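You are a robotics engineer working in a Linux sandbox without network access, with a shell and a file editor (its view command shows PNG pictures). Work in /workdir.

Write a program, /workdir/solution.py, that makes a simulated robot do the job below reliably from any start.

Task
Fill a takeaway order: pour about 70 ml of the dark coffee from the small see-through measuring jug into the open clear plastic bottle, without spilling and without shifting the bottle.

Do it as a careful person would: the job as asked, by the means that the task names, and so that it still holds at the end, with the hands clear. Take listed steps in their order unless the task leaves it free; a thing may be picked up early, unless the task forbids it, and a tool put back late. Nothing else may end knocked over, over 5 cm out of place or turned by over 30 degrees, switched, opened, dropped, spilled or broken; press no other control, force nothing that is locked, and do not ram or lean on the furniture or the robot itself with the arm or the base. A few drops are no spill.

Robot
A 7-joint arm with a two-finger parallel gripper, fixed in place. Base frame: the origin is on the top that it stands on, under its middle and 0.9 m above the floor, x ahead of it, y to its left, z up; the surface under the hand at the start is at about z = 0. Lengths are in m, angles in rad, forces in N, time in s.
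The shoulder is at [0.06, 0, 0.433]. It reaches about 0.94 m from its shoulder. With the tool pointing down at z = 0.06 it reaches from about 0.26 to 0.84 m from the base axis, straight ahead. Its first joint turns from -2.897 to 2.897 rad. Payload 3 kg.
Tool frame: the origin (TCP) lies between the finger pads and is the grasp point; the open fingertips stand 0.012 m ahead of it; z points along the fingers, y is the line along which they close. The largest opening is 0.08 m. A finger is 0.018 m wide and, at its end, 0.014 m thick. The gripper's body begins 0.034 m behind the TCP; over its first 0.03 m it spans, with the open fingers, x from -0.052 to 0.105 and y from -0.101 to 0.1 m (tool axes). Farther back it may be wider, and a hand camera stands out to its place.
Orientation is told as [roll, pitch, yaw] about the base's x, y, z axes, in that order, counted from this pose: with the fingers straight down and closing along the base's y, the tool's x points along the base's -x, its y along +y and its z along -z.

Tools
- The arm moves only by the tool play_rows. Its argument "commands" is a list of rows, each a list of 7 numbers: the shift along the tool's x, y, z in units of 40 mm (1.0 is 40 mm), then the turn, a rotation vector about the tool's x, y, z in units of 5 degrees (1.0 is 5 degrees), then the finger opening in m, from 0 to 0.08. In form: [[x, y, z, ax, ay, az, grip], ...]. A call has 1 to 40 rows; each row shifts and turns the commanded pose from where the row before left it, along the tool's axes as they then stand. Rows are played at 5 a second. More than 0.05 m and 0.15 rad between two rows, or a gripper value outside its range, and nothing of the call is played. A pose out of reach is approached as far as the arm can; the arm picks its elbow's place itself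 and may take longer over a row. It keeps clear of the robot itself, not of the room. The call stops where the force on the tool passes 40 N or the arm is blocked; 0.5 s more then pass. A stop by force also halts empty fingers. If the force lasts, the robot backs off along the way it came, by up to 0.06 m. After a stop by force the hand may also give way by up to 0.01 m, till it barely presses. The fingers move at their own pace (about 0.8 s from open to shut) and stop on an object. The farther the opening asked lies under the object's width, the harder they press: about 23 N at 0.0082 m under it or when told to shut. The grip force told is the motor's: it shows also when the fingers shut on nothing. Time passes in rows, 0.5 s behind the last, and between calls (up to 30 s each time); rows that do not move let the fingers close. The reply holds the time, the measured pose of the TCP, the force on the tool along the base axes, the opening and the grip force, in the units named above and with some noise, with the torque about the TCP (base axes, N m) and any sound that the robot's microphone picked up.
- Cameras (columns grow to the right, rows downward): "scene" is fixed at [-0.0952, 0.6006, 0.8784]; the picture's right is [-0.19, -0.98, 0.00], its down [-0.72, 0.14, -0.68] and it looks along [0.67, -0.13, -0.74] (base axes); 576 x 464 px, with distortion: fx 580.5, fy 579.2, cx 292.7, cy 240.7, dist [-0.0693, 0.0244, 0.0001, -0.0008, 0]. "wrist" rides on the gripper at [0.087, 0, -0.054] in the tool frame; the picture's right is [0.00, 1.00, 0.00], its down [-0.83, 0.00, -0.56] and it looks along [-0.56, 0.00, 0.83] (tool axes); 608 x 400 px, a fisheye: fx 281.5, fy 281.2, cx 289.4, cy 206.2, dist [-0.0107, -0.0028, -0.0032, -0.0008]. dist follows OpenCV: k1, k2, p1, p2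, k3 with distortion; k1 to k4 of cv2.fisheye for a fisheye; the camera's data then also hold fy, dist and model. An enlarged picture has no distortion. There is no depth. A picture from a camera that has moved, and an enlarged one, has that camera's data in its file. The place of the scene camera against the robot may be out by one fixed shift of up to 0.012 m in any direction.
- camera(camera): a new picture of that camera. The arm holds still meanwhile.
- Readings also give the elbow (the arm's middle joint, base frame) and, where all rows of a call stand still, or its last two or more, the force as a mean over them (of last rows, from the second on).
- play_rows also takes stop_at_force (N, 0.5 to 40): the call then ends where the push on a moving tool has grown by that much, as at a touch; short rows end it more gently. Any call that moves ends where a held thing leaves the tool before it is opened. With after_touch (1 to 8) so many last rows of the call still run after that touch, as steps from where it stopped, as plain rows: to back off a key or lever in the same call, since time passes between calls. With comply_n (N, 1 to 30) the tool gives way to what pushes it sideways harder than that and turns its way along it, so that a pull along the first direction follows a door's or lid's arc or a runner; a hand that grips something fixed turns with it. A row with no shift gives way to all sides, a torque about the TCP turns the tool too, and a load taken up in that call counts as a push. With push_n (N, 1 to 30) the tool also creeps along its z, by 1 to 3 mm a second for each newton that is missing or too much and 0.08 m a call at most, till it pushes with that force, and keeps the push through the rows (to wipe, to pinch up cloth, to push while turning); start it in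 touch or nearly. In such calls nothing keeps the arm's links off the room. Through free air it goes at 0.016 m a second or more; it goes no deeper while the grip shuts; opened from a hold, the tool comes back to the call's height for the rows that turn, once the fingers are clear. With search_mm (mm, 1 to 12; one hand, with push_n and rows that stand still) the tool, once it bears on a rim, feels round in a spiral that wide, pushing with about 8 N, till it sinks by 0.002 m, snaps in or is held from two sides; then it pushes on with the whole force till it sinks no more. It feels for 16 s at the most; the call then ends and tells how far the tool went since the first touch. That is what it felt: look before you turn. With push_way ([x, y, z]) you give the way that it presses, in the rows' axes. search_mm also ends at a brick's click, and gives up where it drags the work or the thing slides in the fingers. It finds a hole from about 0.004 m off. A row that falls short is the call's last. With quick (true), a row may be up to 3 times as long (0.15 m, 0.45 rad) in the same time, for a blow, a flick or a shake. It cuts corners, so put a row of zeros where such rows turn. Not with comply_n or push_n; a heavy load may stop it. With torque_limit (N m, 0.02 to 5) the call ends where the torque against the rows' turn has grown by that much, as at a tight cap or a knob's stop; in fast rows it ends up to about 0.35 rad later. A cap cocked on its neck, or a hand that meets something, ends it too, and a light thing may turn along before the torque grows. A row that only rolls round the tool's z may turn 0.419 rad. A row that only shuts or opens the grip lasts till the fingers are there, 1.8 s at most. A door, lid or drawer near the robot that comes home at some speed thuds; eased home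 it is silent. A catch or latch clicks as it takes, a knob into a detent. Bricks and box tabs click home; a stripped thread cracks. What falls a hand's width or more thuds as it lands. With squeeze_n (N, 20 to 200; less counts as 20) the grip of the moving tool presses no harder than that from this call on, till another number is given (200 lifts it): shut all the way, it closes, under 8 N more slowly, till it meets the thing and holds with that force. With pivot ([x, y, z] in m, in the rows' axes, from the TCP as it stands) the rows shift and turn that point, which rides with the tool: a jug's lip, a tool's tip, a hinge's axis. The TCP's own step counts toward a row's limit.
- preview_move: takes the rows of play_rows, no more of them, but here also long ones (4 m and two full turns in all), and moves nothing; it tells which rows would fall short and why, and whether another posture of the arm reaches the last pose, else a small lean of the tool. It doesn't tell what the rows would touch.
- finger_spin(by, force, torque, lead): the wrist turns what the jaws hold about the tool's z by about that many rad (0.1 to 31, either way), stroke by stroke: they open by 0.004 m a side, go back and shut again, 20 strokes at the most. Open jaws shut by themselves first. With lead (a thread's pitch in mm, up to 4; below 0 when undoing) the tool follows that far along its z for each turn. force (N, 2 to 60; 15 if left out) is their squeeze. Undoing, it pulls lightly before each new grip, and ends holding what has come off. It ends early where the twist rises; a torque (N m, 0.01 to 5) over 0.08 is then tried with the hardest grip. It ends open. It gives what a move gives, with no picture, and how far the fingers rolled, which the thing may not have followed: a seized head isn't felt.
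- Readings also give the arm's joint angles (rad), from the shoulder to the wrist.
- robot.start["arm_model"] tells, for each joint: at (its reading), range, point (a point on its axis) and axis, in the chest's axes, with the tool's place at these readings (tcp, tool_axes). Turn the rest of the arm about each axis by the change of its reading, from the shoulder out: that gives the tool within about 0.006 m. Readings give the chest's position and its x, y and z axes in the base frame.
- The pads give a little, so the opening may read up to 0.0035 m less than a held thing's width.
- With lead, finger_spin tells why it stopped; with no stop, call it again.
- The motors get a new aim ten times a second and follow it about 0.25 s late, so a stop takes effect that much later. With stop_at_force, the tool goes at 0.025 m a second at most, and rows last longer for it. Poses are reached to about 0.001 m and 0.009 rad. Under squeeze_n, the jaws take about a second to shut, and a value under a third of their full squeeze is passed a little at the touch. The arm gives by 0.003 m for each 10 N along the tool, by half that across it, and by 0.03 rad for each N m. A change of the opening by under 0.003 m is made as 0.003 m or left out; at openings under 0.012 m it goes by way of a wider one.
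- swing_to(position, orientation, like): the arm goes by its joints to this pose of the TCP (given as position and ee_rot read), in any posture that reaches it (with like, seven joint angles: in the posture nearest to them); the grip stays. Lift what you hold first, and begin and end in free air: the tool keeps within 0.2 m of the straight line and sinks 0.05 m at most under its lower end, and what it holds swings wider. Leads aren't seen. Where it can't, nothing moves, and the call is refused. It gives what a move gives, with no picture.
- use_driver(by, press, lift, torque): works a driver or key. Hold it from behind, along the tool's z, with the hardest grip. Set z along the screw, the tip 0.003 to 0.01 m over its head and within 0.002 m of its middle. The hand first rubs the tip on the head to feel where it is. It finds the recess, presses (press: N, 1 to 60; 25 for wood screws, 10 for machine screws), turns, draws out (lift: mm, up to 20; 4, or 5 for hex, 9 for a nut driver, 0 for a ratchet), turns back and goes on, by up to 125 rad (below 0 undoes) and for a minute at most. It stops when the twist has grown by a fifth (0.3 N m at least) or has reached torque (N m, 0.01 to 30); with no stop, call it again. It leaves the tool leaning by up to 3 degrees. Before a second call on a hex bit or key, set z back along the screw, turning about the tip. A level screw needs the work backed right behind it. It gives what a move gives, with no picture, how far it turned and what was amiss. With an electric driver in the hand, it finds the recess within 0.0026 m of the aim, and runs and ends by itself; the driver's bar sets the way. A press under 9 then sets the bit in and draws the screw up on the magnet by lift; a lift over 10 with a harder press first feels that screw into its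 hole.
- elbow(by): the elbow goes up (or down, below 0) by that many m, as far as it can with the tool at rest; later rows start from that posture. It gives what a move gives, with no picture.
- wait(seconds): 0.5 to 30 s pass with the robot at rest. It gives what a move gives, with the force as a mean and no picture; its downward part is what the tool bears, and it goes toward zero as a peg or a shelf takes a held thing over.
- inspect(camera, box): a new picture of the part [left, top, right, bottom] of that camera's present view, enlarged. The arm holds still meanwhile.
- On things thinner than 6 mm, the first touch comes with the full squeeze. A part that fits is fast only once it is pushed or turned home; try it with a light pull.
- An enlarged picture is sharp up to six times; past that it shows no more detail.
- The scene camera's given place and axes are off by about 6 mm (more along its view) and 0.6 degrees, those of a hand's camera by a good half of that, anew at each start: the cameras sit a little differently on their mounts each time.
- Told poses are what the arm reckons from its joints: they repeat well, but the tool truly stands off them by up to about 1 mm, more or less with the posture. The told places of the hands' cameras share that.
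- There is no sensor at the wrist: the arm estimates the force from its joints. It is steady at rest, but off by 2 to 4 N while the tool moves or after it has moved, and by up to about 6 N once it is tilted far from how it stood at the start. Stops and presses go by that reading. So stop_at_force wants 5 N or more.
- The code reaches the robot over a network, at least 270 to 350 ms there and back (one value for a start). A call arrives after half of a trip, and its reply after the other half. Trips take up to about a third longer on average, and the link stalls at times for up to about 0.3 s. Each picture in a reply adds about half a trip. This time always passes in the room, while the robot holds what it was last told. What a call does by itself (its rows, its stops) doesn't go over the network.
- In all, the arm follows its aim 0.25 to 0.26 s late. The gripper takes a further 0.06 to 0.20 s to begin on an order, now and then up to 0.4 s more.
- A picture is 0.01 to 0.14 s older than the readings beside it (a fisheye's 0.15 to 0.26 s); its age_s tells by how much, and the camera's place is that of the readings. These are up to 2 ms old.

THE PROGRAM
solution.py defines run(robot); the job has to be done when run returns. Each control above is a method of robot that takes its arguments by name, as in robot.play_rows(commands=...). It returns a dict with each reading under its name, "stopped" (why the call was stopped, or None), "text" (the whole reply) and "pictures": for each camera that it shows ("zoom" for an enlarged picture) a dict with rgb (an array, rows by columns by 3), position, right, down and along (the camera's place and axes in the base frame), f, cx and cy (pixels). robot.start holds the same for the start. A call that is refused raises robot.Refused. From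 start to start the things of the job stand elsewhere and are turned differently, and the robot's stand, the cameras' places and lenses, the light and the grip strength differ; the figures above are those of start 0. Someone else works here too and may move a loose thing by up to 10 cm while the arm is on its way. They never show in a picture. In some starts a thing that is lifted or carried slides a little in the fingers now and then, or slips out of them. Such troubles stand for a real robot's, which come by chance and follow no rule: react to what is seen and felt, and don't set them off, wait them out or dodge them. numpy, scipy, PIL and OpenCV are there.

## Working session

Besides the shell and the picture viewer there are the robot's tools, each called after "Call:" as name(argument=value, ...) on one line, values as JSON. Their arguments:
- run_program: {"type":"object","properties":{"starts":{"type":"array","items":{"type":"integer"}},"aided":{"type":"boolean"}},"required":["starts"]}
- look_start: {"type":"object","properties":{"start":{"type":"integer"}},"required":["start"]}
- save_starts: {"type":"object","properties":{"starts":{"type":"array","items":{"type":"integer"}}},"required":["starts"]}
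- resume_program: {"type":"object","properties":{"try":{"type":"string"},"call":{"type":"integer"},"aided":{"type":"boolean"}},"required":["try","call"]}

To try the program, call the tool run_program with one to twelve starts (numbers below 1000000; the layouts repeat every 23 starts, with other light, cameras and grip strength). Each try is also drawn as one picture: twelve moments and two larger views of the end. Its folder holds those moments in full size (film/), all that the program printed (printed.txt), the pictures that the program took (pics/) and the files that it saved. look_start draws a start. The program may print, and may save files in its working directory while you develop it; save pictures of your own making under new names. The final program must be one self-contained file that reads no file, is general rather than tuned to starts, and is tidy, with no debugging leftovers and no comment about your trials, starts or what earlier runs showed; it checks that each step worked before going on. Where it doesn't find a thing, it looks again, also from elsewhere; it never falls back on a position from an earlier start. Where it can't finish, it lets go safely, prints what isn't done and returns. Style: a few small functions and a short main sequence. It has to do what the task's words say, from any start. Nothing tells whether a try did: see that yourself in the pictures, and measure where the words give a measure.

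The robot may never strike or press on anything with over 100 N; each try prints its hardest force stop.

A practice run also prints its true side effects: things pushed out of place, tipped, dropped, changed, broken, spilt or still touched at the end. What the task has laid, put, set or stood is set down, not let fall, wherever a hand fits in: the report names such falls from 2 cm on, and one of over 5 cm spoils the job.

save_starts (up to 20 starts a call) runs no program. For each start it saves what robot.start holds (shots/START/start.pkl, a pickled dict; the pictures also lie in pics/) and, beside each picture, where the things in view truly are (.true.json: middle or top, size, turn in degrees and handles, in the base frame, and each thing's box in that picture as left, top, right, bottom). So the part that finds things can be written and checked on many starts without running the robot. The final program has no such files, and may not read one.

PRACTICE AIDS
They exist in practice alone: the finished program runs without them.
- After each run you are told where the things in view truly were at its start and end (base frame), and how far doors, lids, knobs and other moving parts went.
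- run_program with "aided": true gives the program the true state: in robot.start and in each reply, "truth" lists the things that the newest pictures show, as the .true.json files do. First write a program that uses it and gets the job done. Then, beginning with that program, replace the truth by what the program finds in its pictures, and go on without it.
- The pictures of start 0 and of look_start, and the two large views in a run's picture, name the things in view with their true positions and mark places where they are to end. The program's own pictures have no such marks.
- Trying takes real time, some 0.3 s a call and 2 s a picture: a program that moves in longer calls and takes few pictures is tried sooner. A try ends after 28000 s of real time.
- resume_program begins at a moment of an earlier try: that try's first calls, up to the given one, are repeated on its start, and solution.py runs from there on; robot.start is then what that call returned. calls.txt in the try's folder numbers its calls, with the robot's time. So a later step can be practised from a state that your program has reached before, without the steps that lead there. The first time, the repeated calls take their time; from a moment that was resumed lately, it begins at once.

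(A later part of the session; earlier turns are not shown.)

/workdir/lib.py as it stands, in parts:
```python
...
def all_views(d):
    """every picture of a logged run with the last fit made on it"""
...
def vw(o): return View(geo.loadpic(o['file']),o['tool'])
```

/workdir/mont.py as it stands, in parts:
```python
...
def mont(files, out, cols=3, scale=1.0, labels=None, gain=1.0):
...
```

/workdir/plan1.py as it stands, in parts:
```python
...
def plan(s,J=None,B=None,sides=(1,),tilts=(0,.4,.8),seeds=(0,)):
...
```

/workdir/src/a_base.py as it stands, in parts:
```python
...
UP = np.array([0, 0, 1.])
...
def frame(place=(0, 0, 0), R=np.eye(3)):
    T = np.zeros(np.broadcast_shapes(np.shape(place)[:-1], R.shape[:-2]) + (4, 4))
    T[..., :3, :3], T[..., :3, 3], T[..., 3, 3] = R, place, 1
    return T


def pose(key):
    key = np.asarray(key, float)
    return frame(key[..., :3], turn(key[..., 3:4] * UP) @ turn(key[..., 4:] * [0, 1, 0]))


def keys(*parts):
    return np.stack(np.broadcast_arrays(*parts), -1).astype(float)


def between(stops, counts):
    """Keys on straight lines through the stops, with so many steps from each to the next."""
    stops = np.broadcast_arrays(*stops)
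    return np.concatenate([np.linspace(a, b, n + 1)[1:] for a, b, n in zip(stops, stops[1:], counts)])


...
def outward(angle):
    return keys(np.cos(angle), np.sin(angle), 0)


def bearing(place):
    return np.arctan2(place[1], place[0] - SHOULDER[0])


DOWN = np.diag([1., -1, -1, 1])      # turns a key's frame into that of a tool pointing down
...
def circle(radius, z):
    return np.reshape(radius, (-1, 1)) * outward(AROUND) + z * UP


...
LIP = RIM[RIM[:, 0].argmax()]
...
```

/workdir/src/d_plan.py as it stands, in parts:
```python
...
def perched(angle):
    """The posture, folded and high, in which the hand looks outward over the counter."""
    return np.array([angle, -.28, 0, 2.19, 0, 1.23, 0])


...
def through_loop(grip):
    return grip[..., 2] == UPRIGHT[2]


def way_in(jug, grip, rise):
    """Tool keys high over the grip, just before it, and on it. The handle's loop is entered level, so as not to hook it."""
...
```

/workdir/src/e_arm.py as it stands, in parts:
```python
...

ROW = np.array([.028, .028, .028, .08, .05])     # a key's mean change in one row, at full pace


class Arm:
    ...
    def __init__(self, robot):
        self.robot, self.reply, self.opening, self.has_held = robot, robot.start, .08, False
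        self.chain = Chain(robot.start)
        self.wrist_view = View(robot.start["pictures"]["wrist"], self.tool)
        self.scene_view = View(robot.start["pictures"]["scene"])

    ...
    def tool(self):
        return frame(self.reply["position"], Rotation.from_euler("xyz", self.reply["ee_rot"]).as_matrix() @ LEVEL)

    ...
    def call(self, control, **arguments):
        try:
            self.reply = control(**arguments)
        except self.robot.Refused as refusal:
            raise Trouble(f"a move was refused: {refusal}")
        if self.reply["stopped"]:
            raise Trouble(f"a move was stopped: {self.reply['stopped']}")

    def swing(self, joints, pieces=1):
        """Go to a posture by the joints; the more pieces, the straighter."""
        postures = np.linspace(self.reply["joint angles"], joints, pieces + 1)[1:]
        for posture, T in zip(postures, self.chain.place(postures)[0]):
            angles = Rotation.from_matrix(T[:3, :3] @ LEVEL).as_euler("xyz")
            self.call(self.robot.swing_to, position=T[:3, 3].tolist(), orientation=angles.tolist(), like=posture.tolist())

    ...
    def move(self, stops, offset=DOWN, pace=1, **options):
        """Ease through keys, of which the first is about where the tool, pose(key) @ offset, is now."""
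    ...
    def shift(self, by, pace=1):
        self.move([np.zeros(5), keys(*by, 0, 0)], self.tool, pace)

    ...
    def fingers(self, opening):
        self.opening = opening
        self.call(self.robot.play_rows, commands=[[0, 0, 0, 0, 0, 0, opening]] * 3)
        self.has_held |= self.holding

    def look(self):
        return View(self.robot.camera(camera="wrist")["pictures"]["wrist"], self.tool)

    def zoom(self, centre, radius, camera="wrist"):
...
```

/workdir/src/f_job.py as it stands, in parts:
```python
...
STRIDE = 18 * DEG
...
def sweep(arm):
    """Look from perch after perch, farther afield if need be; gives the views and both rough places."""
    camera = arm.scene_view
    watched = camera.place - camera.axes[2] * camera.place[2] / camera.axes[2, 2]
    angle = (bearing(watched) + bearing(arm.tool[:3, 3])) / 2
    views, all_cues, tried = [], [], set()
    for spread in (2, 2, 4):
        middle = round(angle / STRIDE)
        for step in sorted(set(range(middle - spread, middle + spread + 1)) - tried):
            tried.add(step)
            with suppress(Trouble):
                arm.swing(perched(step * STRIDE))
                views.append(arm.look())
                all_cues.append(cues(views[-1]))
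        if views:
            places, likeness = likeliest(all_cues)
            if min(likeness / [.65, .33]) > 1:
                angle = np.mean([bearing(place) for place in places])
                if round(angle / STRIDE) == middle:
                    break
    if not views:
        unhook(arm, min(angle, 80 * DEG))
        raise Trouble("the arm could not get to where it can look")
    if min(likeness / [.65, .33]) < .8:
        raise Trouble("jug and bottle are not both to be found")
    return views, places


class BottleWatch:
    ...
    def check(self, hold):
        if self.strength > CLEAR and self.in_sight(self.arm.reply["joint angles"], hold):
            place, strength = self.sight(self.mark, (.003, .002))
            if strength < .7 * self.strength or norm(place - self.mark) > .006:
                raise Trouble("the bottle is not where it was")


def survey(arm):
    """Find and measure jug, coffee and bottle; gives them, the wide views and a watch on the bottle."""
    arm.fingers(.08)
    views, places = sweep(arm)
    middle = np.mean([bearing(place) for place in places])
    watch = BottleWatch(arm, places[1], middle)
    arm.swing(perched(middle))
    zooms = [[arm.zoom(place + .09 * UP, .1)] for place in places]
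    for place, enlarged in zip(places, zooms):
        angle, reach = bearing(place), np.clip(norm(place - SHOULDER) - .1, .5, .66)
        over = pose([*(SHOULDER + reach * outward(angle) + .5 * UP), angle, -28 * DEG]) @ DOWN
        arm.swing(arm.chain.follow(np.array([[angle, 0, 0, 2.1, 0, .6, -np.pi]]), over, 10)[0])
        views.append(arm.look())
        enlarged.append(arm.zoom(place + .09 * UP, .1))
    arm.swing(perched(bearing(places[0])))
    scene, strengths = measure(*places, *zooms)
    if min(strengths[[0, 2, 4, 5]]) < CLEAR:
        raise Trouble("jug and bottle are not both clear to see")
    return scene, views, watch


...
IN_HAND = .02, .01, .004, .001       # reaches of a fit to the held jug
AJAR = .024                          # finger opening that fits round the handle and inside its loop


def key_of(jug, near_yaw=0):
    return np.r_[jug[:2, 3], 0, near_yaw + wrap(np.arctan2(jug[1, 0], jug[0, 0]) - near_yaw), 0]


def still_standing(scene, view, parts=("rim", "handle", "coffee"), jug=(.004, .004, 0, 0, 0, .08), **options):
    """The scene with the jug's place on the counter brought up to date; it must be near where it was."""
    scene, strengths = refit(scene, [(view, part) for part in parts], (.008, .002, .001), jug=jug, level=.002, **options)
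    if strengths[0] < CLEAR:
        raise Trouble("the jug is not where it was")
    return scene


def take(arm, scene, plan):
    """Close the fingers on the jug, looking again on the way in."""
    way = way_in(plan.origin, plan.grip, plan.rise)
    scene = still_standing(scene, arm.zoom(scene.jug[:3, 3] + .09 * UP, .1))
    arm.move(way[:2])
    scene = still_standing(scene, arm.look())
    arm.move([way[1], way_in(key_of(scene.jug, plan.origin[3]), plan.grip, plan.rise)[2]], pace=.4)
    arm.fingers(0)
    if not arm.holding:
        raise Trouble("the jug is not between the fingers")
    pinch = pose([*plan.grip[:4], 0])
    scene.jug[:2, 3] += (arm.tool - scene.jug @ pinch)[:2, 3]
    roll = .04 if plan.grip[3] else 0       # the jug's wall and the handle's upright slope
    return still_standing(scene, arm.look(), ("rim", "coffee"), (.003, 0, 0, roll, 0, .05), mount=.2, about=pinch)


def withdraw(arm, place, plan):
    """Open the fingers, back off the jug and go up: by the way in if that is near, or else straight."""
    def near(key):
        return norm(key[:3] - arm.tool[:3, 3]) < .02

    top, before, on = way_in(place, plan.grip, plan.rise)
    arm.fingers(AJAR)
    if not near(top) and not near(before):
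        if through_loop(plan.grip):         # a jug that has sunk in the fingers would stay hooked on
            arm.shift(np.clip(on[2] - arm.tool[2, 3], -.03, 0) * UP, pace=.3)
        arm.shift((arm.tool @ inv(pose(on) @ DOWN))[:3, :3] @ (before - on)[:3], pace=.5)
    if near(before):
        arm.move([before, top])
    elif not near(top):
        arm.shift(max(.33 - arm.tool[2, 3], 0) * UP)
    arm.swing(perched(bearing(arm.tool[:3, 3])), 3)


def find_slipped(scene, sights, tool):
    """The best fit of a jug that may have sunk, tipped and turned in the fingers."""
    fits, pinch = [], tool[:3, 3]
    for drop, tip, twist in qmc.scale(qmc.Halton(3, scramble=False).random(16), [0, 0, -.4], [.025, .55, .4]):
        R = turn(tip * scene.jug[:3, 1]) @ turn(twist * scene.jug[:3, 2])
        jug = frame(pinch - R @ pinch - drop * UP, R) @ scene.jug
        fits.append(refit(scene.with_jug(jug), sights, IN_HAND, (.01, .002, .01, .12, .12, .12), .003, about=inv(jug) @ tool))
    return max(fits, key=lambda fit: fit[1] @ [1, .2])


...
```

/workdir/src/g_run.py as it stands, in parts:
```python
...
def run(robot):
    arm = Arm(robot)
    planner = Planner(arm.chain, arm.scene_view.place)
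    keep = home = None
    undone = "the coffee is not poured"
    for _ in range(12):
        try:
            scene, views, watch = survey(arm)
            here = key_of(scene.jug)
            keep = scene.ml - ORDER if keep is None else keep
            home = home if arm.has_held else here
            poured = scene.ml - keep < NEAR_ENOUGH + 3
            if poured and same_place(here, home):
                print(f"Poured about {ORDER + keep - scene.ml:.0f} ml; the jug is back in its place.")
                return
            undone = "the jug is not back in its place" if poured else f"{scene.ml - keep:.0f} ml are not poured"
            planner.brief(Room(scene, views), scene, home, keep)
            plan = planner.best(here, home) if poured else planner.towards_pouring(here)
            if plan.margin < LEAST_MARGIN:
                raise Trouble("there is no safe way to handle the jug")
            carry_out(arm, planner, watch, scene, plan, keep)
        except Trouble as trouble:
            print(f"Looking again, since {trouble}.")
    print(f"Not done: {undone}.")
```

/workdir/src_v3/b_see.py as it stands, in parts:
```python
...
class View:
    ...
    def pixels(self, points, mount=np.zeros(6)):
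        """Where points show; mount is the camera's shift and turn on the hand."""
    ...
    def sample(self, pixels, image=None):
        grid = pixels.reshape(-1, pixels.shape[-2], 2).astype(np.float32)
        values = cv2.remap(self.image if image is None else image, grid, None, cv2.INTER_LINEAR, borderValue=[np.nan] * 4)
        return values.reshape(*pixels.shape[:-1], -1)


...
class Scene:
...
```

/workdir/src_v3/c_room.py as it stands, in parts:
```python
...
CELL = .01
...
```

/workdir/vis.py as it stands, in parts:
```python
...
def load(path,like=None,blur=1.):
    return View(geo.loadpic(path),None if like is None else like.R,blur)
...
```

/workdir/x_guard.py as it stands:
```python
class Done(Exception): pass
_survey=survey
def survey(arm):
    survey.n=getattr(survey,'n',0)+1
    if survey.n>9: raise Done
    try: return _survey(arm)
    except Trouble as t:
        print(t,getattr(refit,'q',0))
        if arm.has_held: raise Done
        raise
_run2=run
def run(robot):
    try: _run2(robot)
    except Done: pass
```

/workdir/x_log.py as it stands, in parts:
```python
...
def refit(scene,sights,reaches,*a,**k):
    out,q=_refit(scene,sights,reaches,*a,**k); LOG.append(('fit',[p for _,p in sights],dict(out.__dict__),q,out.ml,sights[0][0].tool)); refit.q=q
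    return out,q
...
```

View /workdir/viz/a.png

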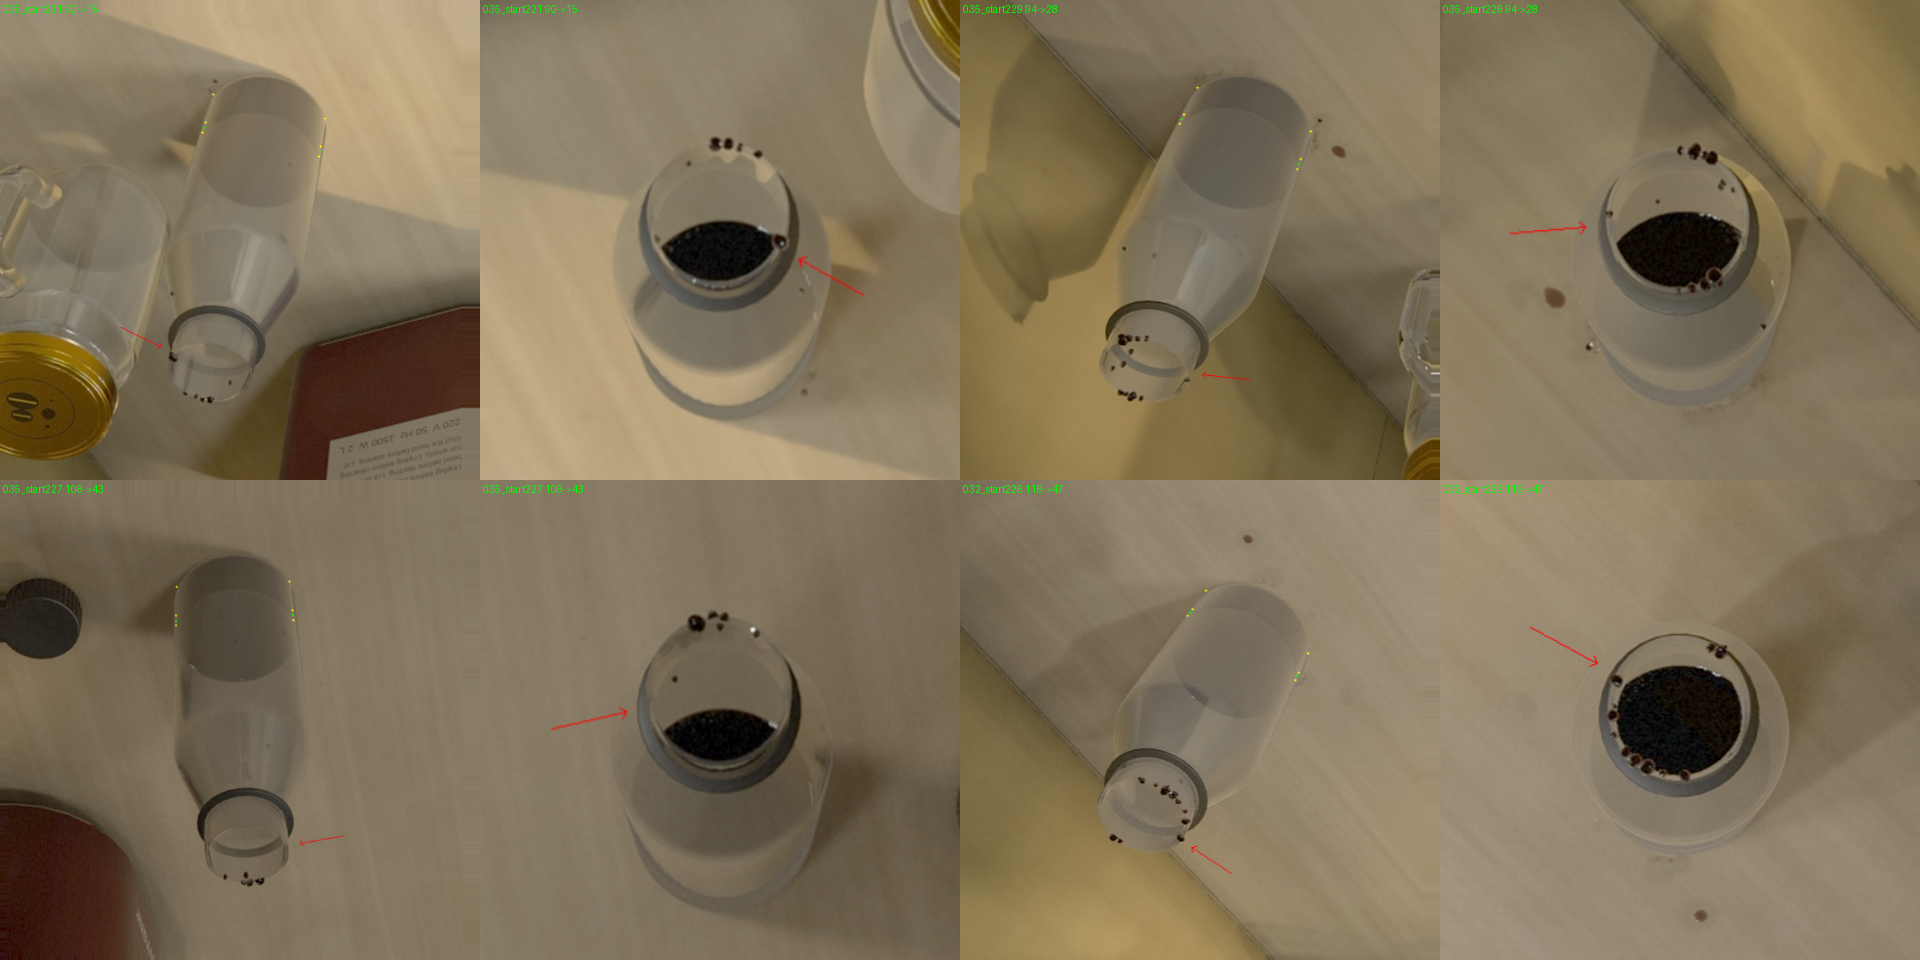

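```bash
cd /workdir; cat > t_neck.py <<'E'
from lib import *
rng=np.random.default_rng(0)
for d in sorted(glob.glob('runs/02[3-7]_*')+glob.glob('runs/03[25]_*')):
    if not os.path.exists(d+'/log.pkl'): continue
    O=[o for o in all_views(d) if o.get('parts')==['neck'] and o['file']]
    if not O: continue
    qs=[o['q'][0] for o in O]; o=O[-2] if len(O)>1 else O[0]; v=vw(o); true=o['scene'].bottle; res=[]; near=[]
    for k in range(24):
        a=rng.uniform(0,7); r=rng.uniform(.012,.06) if k<18 else rng.uniform(.005,.012); p=true+r*outward(a); s,q=refit(Scene(np.eye(4),p,np.zeros(6)),[(v,'neck')],(.003,.002),bottle=.03)
        (res if k<18 else near).append((q[0],norm(s.bottle-p),r))
    print(d[5:],'true %.2f..%.2f'%(min(qs),max(qs)),'wrong',np.sort([q for q,m,_ in res if m<.006])[::-1][:5].round(2),'near',' '.join('%.0f:%.2f/%.0f'%(1000*r,q,1000*m) for q,m,r in near))
E
OMP_NUM_THREADS=1 python t_neck.py
python - <<'E'
from lib import *
ims=[]
for d in ('035_start221','035_start229','035_start227','032_start226','032_start217','027_start233'):
    L=pickle.load(open(f'runs/{d}/log.pkl','rb')); e=[e for e in L if e[0]=='room'][0]; h=e[3]; sc=Scene(**e[1])
    im=cv2.applyColorMap((np.sqrt(np.minimum(h,45)/45)*255).astype(np.uint8),cv2.COLORMAP_JET)[...,::-1].copy(); im=cv2.resize(im,None,fx=4,fy=4,interpolation=0)
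    for p,r in((sc.jug[:3,3],16),(sc.bottle,12)):
        c=(p-e[2])/CELL*4+2; cv2.circle(im,(int(c[1]),int(c[0])),r,(255,255,255),1)
    ims.append(im[::-1,::-1].copy())
mont(ims,'viz/a.png',3)
E
```

```text
023_start73 true 0.83..0.85 wrong [0.26 0.24 0.21 0.2  0.18] near 11:0.32/9 8:0.74/7 7:0.74/7 7:0.74/7 11:0.52/10 9:0.74/9
024_start200 true 0.84..0.86 wrong [0.14 0.14 0.11 0.11 0.07] near 10:0.49/9 12:0.31/7 10:0.35/8 12:0.27/8 11:0.33/9 12:0.30/8
024_start201 true 0.79..0.82 wrong [0.24 0.22 0.16 0.16 0.14] near 9:0.71/9 8:0.71/8 9:0.71/9 8:0.69/7 9:0.62/8 6:0.71/6
025_start210 true 0.74..0.77 wrong [0.09 0.09 0.09 0.08 0.08] near 7:0.75/7 10:0.49/9 6:0.74/6 11:0.25/9 9:0.71/9 9:0.73/8
026_start213 true 0.70..0.70 wrong [0.2  0.2  0.2  0.2  0.16] near 7:0.68/7 8:0.68/8 11:0.31/9 9:0.56/8 11:0.35/8 12:0.24/9
027_start233 true 0.68..0.69 wrong [0.15 0.14 0.14 0.14 0.13] near 8:0.69/8 12:0.17/2 10:0.34/6 8:0.69/8 10:0.34/8 10:0.30/8
027_start236 true 0.73..0.76 wrong [0.24 0.23 0.23 0.2  0.19] near 7:0.74/7 10:0.42/8 7:0.74/7 6:0.75/6 5:0.75/5 11:0.35/8
032_start217 true 0.66..0.72 wrong [0.18 0.16 0.16 0.15 0.15] near 10:0.26/7 10:0.19/6 7:0.68/7 8:0.67/8 6:0.69/6 6:0.69/6
032_start226 true 0.66..0.69 wrong [0.25 0.22 0.1  0.09 0.08] near 7:0.65/7 6:0.66/6 9:0.63/9 10:0.35/9 9:0.60/9 9:0.65/9
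032_start229 true 0.60..0.60 wrong [0.16 0.15 0.15 0.13 0.13] near 11:0.18/6 6:0.60/6 6:0.59/6 10:0.19/7 8:0.37/6 7:0.60/7
035_start221 true 0.69..0.70 wrong [0.24 0.22 0.2  0.17 0.14] near 10:0.65/10 6:0.69/6 9:0.66/9 5:0.69/5 10:0.66/10 7:0.69/7
035_start227 true 0.53..0.78 wrong [0.2  0.2  0.2  0.13 0.13] near 6:0.69/6 6:0.66/6 5:0.69/5 8:0.66/8 7:0.68/7 7:0.69/7
035_start229 true 0.43..0.60 wrong [0.22 0.16 0.16 0.15 0.15] near 8:0.21/6 8:0.31/5 7:0.32/2 10:0.15/5 8:0.33/4 10:0.15/5
```

View /workdir/viz/a.png

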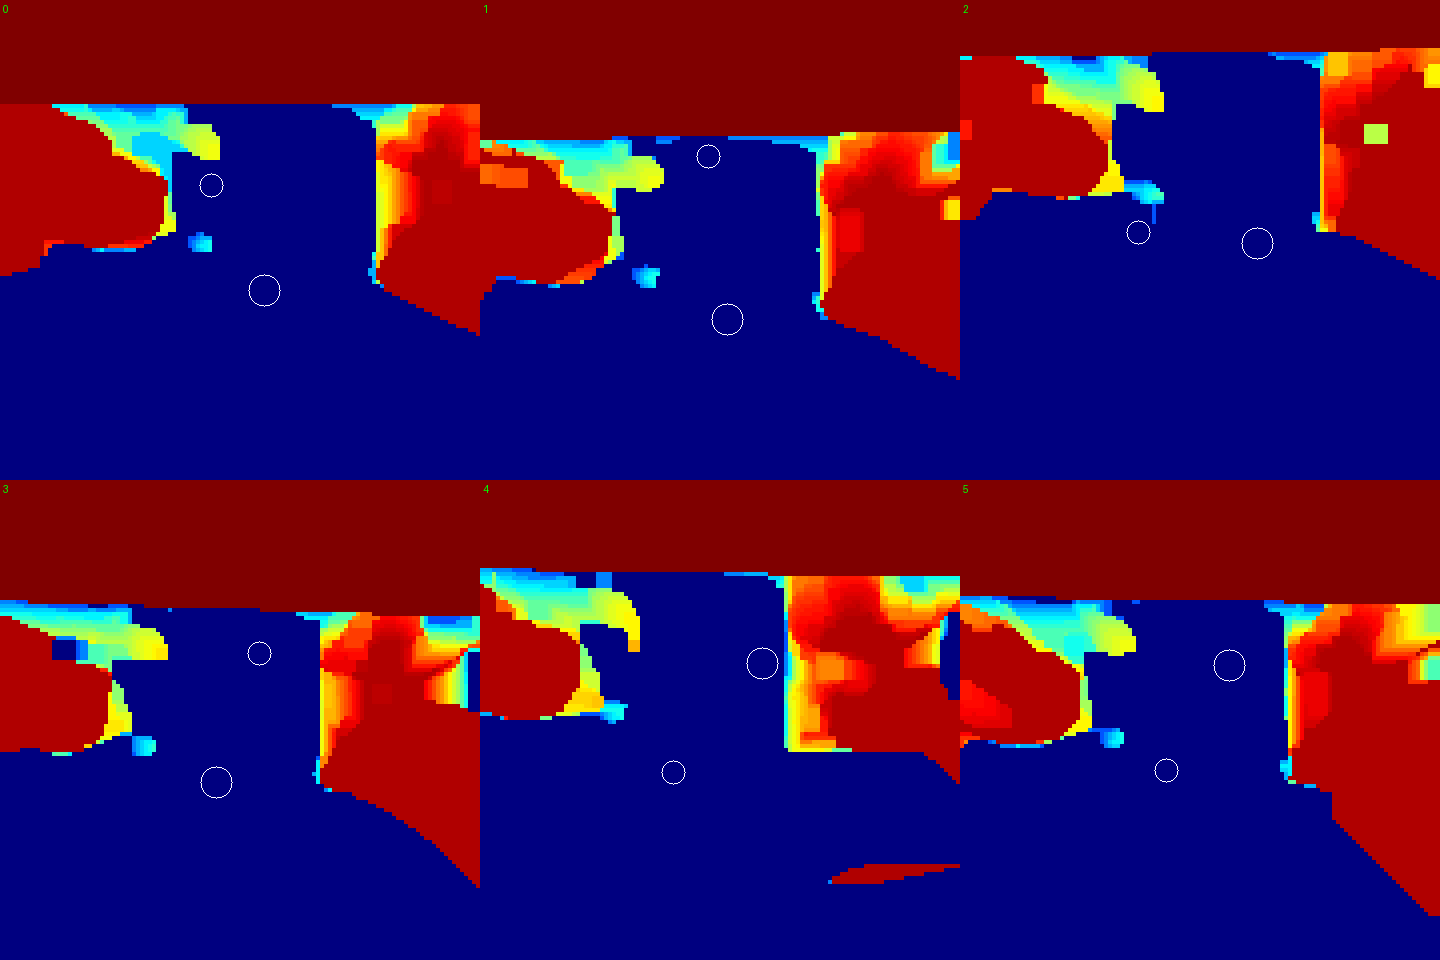

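```bash
cd /workdir; sed -i 's/if strength < .7 \* self.strength or norm(place - self.mark) > .006:/if strength < .55 * self.strength or norm(place - self.mark) > .003:/' src/f_job.py; cat trueroom.py; cat > t_edge.py <<'E'
from lib import *
ims=[];lab=[]
for d in sorted(glob.glob('runs/02[3-7]_*')+glob.glob('runs/03[25]_*')):
    if not os.path.exists(d+'/log.pkl') or d.endswith(('213','032_start229')): continue
    L=pickle.load(open(d+'/log.pkl','rb')); V=[vw(o) for o in all_views(d)[:5] if 'wrist' in o['file']]
    g=np.dstack([*np.meshgrid(np.arange(.75,-.25,-.0025),np.arange(1.1,.1,-.0025),indexing='ij'),np.zeros((400,400))])
    im=np.nan_to_num(np.nanmedian([v.sample(v.pixels(g)) for v in V],0)); im=(255*((np.exp(im)-12).clip(0)/200).clip(0,1)**.6).astype(np.uint8).copy()
    def px(p): return int((1.1-p[1])/.0025),int((.75-p[0])/.0025)
    cv2.line(im,px((0,1.1)),px((0,.1)),(255,255,0),1)
    for e in L:
        if e[0]=='plan':
            c=(pose(between(e[1]['carry'],[2,9,9,3]))@frame(-LIP))[:,:3,3]
            cv2.polylines(im,[np.array([px(p) for p in c])],False,(255,0,0) if e[1]['goal'] is None else (0,0,255),1); cv2.circle(im,px(c[0]),13,(0,255,0),1)
    ims.append(im); lab.append(d[5:])
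mont(ims,'viz/a.png',4,labels=lab)
E
python t_edge.py 2>&1 | grep -v -i warn
```

```text
import numpy as np, geo
WY={0:.232,1:.232,2:.182,3:.132,4:.182,5:.182,6:.132,7:None,8:.182,9:.132,10:.232,11:.132,12:.182,13:.182,14:.132,15:.132,16:.182,17:.132,18:.182,19:.132,20:.182,21:.182,22:.132}
def true_height(s,X,Y):
    w=WY[s%23]
    if w is None:
        c,sn=np.cos(np.pi/4),np.sin(np.pi/4); dx,dy=X-.476,Y+.077
        X,Y=.392+c*dx-sn*dy,sn*dx+c*dy
    else: Y=Y-w
    H=np.zeros_like(X)
    def box(x0,x1,y0,y1,h): H[(X>x0)&(X<x1)&(Y>y0)&(Y<y1)&(H<h)]=h
    def cyl(x,y,r,h): H[(np.hypot(X-x,Y-y)<r)&(H<h)]=h
    box(.19,.594,-.17,.17,.115); box(.47,.594,-.17,.17,.28); cyl(.55,.02,.085,.36); cyl(.36,0,.125,.26); box(.15,.26,-.06,.06,.25)
    box(.28,.52,.72,.93,.47); cyl(.55,.605,.04,.135); box(.54,.56,.52,.6,.1); cyl(.29,.608,.019,.016); box(.645,9,-9,9,2)
    return H
def true_things(s):
    T=geo.truth(s); j=T['measuring jug']; az=np.radians(j['yaw'])+np.pi
    return np.array([j['centre'][0]+.016*np.cos(az),j['centre'][1]+.016*np.sin(az),az]),np.array(T['takeaway bottle']['centre'][:2])
  im=np.nan_to_num(np.nanmedian([v.sample(v.pixels(g)) for v in V],0)); im=(255*((np.exp(im)-12).clip(0)/200).clip(0,1)**.6).astype(np.uint8).copy()
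```

View /workdir/viz/a.png

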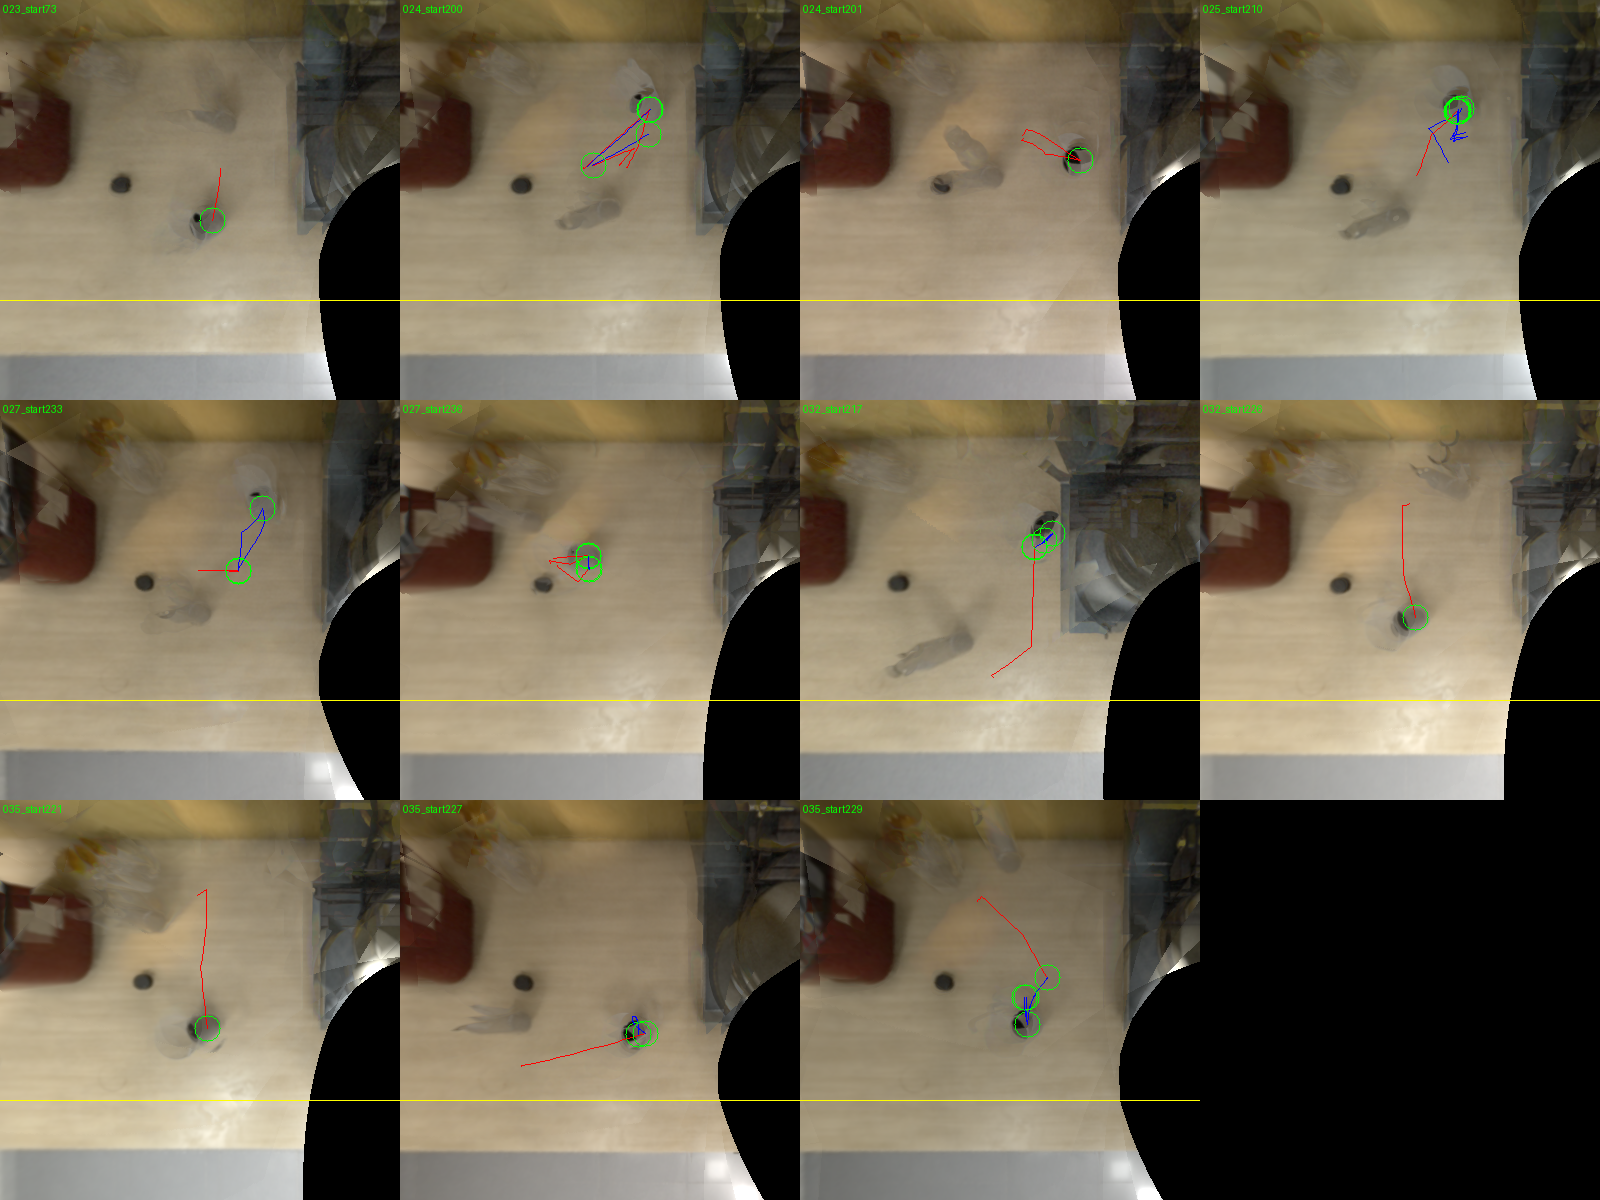

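```bash
cd /workdir; python - <<'E'
def sub(f,a,b):
    s=open(f).read(); assert s.count(a)==1,(f,a,s.count(a)); open(f,'w').write(s.replace(a,b))
sub('src/f_job.py','''    way = way_in(plan.origin, plan.grip, plan.rise)
    scene = still_standing(scene, arm.zoom(scene.jug[:3, 3] + .09 * UP, .1))
    arm.move(way[:2])
    scene = still_standing(scene, arm.look())
    arm.move([way[1], way_in(key_of(scene.jug, plan.origin[3]), plan.grip, plan.rise)[2]], pace=.4)
''','''    top, before, _ = way_in(plan.origin, plan.grip, plan.rise)
    above = before + keys(0, 0, .05, 0, 0)
    for leg in ([top, above], [above, before]):
        arm.move(leg)
        scene = still_standing(scene, arm.look())
    arm.move([before, way_in(key_of(scene.jug, plan.origin[3]), plan.grip, plan.rise)[2]], pace=.4)
''')
s=open('src/f_job.py').read()
i=s.index('def withdraw'); j=s.index('def find_slipped')
s=s[:i]+'''def withdraw(arm, place, plan):
    """Open the fingers, back off the jug and go up: by the way in if that is near, or else straight."""
    def on_way_in():
        return norm((before[:3] - arm.tool[:3, 3]).clip([-1, -1, 0])) < .02

    top, before, on = way_in(place, plan.grip, plan.rise)
    arm.fingers(AJAR)
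    if not on_way_in():
        if through_loop(plan.grip):         # a jug that has sunk in the fingers would stay hooked on
            arm.shift(np.clip(on[2] - arm.tool[2, 3], -.03, 0) * UP, pace=.3)
        arm.shift((arm.tool @ inv(pose(on) @ DOWN))[:3, :3] @ (before - on)[:3], pace=.5)
    if on_way_in():
        arm.move([np.r_[top[:2], arm.tool[2, 3], top[3:]], top])
    else:
        arm.shift(max(.33 - arm.tool[2, 3], 0) * UP)
    arm.swing(perched(bearing(arm.tool[:3, 3])), 3)


'''+s[j:]
open('src/f_job.py','w').write(s)
sub('src/f_job.py','''    arm.fingers(.08)
    views, places = sweep(arm)
''','''    views, places = sweep(arm)
''')
sub('src/f_job.py','''                arm.swing(perched(step * STRIDE))
''','''                arm.swing(perched(step * STRIDE))
                arm.fingers(OPEN)
''')
sub('src/f_job.py','''AJAR = .024                          # finger opening that fits round the handle and inside its loop
''','')
sub('src/e_arm.py','''in one row, at full pace
''','''in one row, at full pace
OPEN, AJAR = .08, .024                           # finger openings; the second fits inside the handle's loop
''')
sub('src/e_arm.py','robot.start, .08, False','robot.start, OPEN, False')
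sub('src/e_arm.py','''        self.opening = opening
        self.call(self.robot.play_rows, commands=[[0, 0, 0, 0, 0, 0, opening]] * 3)
        self.has_held |= self.holding
''','''        if opening != self.opening:
            self.opening = opening
            self.call(self.robot.play_rows, commands=[[0, 0, 0, 0, 0, 0, opening]] * 3)
            self.has_held |= self.holding
''')
sub('src/g_run.py','except Trouble as trouble:','except (Trouble, ValueError) as trouble:')
E
python - <<'E'
import pickle,glob
for d in sorted(glob.glob('/workdir/runs/03[25]_*')):
    L=pickle.load(open(d+'/log.pkl','rb')); print(d[-12:],end=' ')
    for e in L:
        if e[0]=='plan': print('| %.0f/%.0f r%.2f'%(*(e[1]['grip'][3:]*57.3),e[1]['rise']),end=' ')
        if e[0]=='fit' and e[1]==['rim','handle','coffee']: print('%.2f'%e[3][0],end=' ')
    print()
E
awk 'length>120{print FILENAME": "FNR": "length}' src/*.py; ./mk.sh x_log.py x_guard.py
```

```text
032_start217 | 126/0 r0.15 0.64 0.56 | 0/-35 r0.16 0.66 0.67 | 126/6 r0.17 0.60 0.61 | 126/13 r0.12 0.59 0.45 
032_start226 | 20/-35 r0.16 0.63 0.61 
032_start229 | -51/-35 r0.11 0.64 0.65 
035_start221 | -45/-35 r0.19 0.70 0.67 
035_start227 | -234/-7 r0.21 0.67 0.59 | 20/-38 r0.16 0.69 0.51 | 32/-7 r0.16 0.62 0.61 
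035_start229 | 0/-11 r0.22 0.67 0.66 | 36/-72 r0.16 0.61 0.64 | 0/-27 r0.20 0.67 0.75 | 0/-0 r0.22 0.63 0.68 | 0/-0 r0.22 0.63 0.67 
src/b_see.py: 34: 122
src/b_see.py: 83: 124
src/b_see.py: 119: 123
src/b_see.py: 176: 123
src/c_room.py: 32: 125
src/d_plan.py: 11: 137
src/d_plan.py: 84: 124
src/d_plan.py: 136: 121
src/d_plan.py: 194: 123
src/d_plan.py: 198: 125
src/d_plan.py: 205: 134
src/d_plan.py: 215: 127
src/d_plan.py: 218: 121
src/e_arm.py: 39: 122
src/f_job.py: 105: 121
src/f_job.py: 152: 126
1070 solution.py
```

Call:
run_program(starts=[214,225,220,230], aided=true)

```text
start 214: the program ran to its end; ended at 545 s after 285 calls; force stops 0; side effects: none; picture: runs/036_start214/film.png
truly, at the start (base frame, m): measuring jug middle [0.612, 0.212, 0.061], turned 176.0 degrees; takeaway bottle middle [0.728, 0.443, 0.084], turned 143.0 degrees
truly, at the end (base frame, m): measuring jug middle [0.614, 0.214, 0.061], turned 179.0 degrees; takeaway bottle middle [0.728, 0.443, 0.084], turned 143.0 degrees; waffle iron lid middle [0.455, -0.056, 0.227], turned to -0.0 degrees (shut 0.0, open 86.0); pastry brush middle [0.658, -0.172, 0.319], turned -33.0 degrees; butter lump middle [0.584, -0.189, 0.31], turned -135.0 degrees; steel dish middle [0.604, -0.177, 0.3], turned -135.0 degrees
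truly, parts that move: waffle iron lid turns from 0 (shut) to 86 (open) degrees: -0 at the start, -0 to -0 on the way, -0 at the end; waffle heat dial turns from 0 (shut) to 210 (open) degrees: 0 at the start, 0 to 0 on the way, 0 at the end; top counter unit drawer slides from 0 (shut) to 475 (open) mm: 0 at the start, 0 to 0 on the way, 0 at the end; blender speed dial turns from 0 (shut) to 120 (open) degrees: 0 at the start, 0 to 0 on the way, 0 at the end; pulse key slides from 0 (shut) to 2 (open) mm: -0 at the start, -0 to -0 on the way, -0 at the end; frothing disc turns from 0 (shut) to 360 (open) degrees: 0 at the start, 0 to 0 on the way, 0 at the end; blender hood turns from 0 (shut) to 98 (open) degrees: -0 at the start, -0 to -0 on the way, -0 at the end; drive coupling turns from 0 (shut) to 360 (open) degrees: 0 at the start, 0 to 0 on the way, 0 at the end
t39 move rim [234.  -7.] s17 m35 ml 122
t158 pour  [  0. -67.] s17 m35 ml 122
Looking again, since the jug has slipped in the fingers.
t328 move rim [-152.   -7.] s17 m35 ml 57
Looking again, since the jug has slipped in the fingers.
t421 move rim [-166.   -7.] s17 m35 ml 56
Poured about 68 ml; the jug is back in its place.

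start 225: the program ran to its end; ended at 421 s after 226 calls; force stops 0; side effects: none; picture: runs/036_start225/film.png
truly, at the start (base frame, m): measuring jug middle [0.324, 0.536, 0.061], turned 35.0 degrees; takeaway bottle middle [0.478, 0.492, 0.084], turned 49.0 degrees; waffle iron lid middle [0.361, 0.182, 0.227], turned to -0.0 degrees (shut 0.0, open 86.0); pastry brush middle [0.587, 0.243, 0.319], turned 12.0 degrees; steel dish middle [0.552, 0.202, 0.3], turned -90.0 degrees; butter lump middle [0.547, 0.179, 0.31], turned -90.0 degrees; waffle iron middle [0.392, 0.182, 0.14], turned -90.0 degrees; waffle heat dial middle [0.182, 0.281, 0.064], turned to 0.0 degrees (shut 0.0, open 210.0)
truly, at the end (base frame, m): measuring jug middle [0.328, 0.537, 0.061], turned 37.0 degrees; takeaway bottle middle [0.478, 0.492, 0.084], turned 49.0 degrees; waffle iron lid middle [0.361, 0.182, 0.227], turned to -0.0 degrees (shut 0.0, open 86.0); pastry brush middle [0.587, 0.243, 0.319], turned 12.0 degrees; steel dish middle [0.552, 0.202, 0.3], turned -90.0 degrees; butter lump middle [0.547, 0.179, 0.31], turned -90.0 degrees
truly, parts that move: waffle iron lid turns from 0 (shut) to 86 (open) degrees: -0 at the start, -0 to -0 on the way, -0 at the end; waffle heat dial turns from 0 (shut) to 210 (open) degrees: 0 at the start, 0 to 0 on the way, 0 at the end; blender speed dial turns from 0 (shut) to 120 (open) degrees: 0 at the start, 0 to 0 on the way, 0 at the end; frothing disc turns from 0 (shut) to 360 (open) degrees: 0 at the start, 0 to 0 on the way, 0 at the end; blender hood turns from 0 (shut) to 98 (open) degrees: -0 at the start, -0 to -0 on the way, -0 at the end; drive coupling turns from 0 (shut) to 360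 (open) degrees: 0 at the start, 0 to 0 on the way, 0 at the end
t36 move rim [-4. -7.] s17 m35 ml 91
t154 pour  [  0. -47.] s20 m35 ml 92
t315 move rim [-35.  -7.] s17 m35 ml 25
Poured about 66 ml; the jug is back in its place.

start 220: the program ran to its end; ended at 205 s after 117 calls; force stops 0; side effects: none; picture: runs/036_start220/film.png
truly, at the start (base frame, m): measuring jug middle [0.138, 0.582, 0.061], turned 159.0 degrees; takeaway bottle middle [0.505, 0.502, 0.084], turned -3.0 degrees; waffle heat dial middle [0.182, 0.281, 0.064], turned to 0.0 degrees (shut 0.0, open 210.0); waffle iron lid middle [0.361, 0.182, 0.227], turned to -0.0 degrees (shut 0.0, open 86.0)
truly, at the end (base frame, m): measuring jug middle [0.139, 0.582, 0.061], turned 159.0 degrees; takeaway bottle middle [0.505, 0.502, 0.084], turned -3.0 degrees
truly, parts that move: waffle heat dial turns from 0 (shut) to 210 (open) degrees: 0 at the start, 0 to 0 on the way, 0 at the end; waffle iron lid turns from 0 (shut) to 86 (open) degrees: -0 at the start, -0 to -0 on the way, -0 at the end; blender speed dial turns from 0 (shut) to 120 (open) degrees: 0 at the start, 0 to 0 on the way, 0 at the end; blender hood turns from 0 (shut) to 98 (open) degrees: -0 at the start, -0 to -0 on the way, -0 at the end; frothing disc turns from 0 (shut) to 360 (open) degrees: 0 at the start, 0 to 0 on the way, 0 at the end
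t39 pour  [  0. -23.] s17 m35 ml 127
Poured about 75 ml; the jug is back in its place.

start 230: the program ran to its end; ended at 1334 s after 710 calls; force stops 0; side effects: none; picture: runs/036_start230/film.png
truly, at the start (base frame, m): measuring jug middle [0.397, 0.777, 0.061], turned 177.0 degrees; takeaway bottle middle [0.515, 0.65, 0.084], turned -141.0 degrees; butter lump middle [0.547, 0.229, 0.31], turned -90.0 degrees; steel dish middle [0.552, 0.252, 0.3], turned -90.0 degrees; pastry brush middle [0.587, 0.293, 0.319], turned 12.0 degrees; waffle iron lid middle [0.361, 0.232, 0.227], turned to -0.0 degrees (shut 0.0, open 86.0); waffle iron middle [0.392, 0.232, 0.14], turned -90.0 degrees
truly, at the end (base frame, m): measuring jug middle [0.389, 0.65, 0.061], turned -171.0 degrees; takeaway bottle middle [0.515, 0.65, 0.084], turned -141.0 degrees; waffle iron lid middle [0.361, 0.232, 0.227], turned to -0.0 degrees (shut 0.0, open 86.0); pastry brush middle [0.587, 0.293, 0.319], turned 12.0 degrees; steel dish middle [0.552, 0.252, 0.3], turned -90.0 degrees; butter lump middle [0.547, 0.229, 0.31], turned -90.0 degrees
truly, parts that move: waffle iron lid turns from 0 (shut) to 86 (open) degrees: -0 at the start, -0 to -0 on the way, -0 at the end; blender hood turns from 0 (shut) to 98 (open) degrees: -0 at the start, -0 to -0 on the way, -0 at the end; blender speed dial turns from 0 (shut) to 120 (open) degrees: 0 at the start, 0 to 0 on the way, 0 at the end; frothing disc turns from 0 (shut) to 360 (open) degrees: 0 at the start, 0 to 0 on the way, 0 at the end; drive coupling turns from 0 (shut) to 360 (open) degrees: 0 at the start, 0 to 0 on the way, 0 at the end; waffle heat dial turns from 0 (shut) to 210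 (open) degrees: 0 at the start, 0 to 0 on the way, 0 at the end
t37 move  [ 42. -40.] s11 m33 ml 129
t168 pour  [  0. -63.] s18 m35 ml 129
t314 pour  [  0. -62.] s17 m32 ml 101
t456 pour  [  0. -61.] s17 m30 ml 100
t601 pour  [  0. -61.] s17 m30 ml 101
Looking again, since the jug has slipped in the fingers.
t741 pour  [  0. -63.] s18 m35 ml 98
t882 pour  [  0. -63.] s18 m35 ml 98
t1070 pour  [  0. -63.] s18 m35 ml 77
t1237 pour  [  0. -63.] s18 m35 ml 77
```

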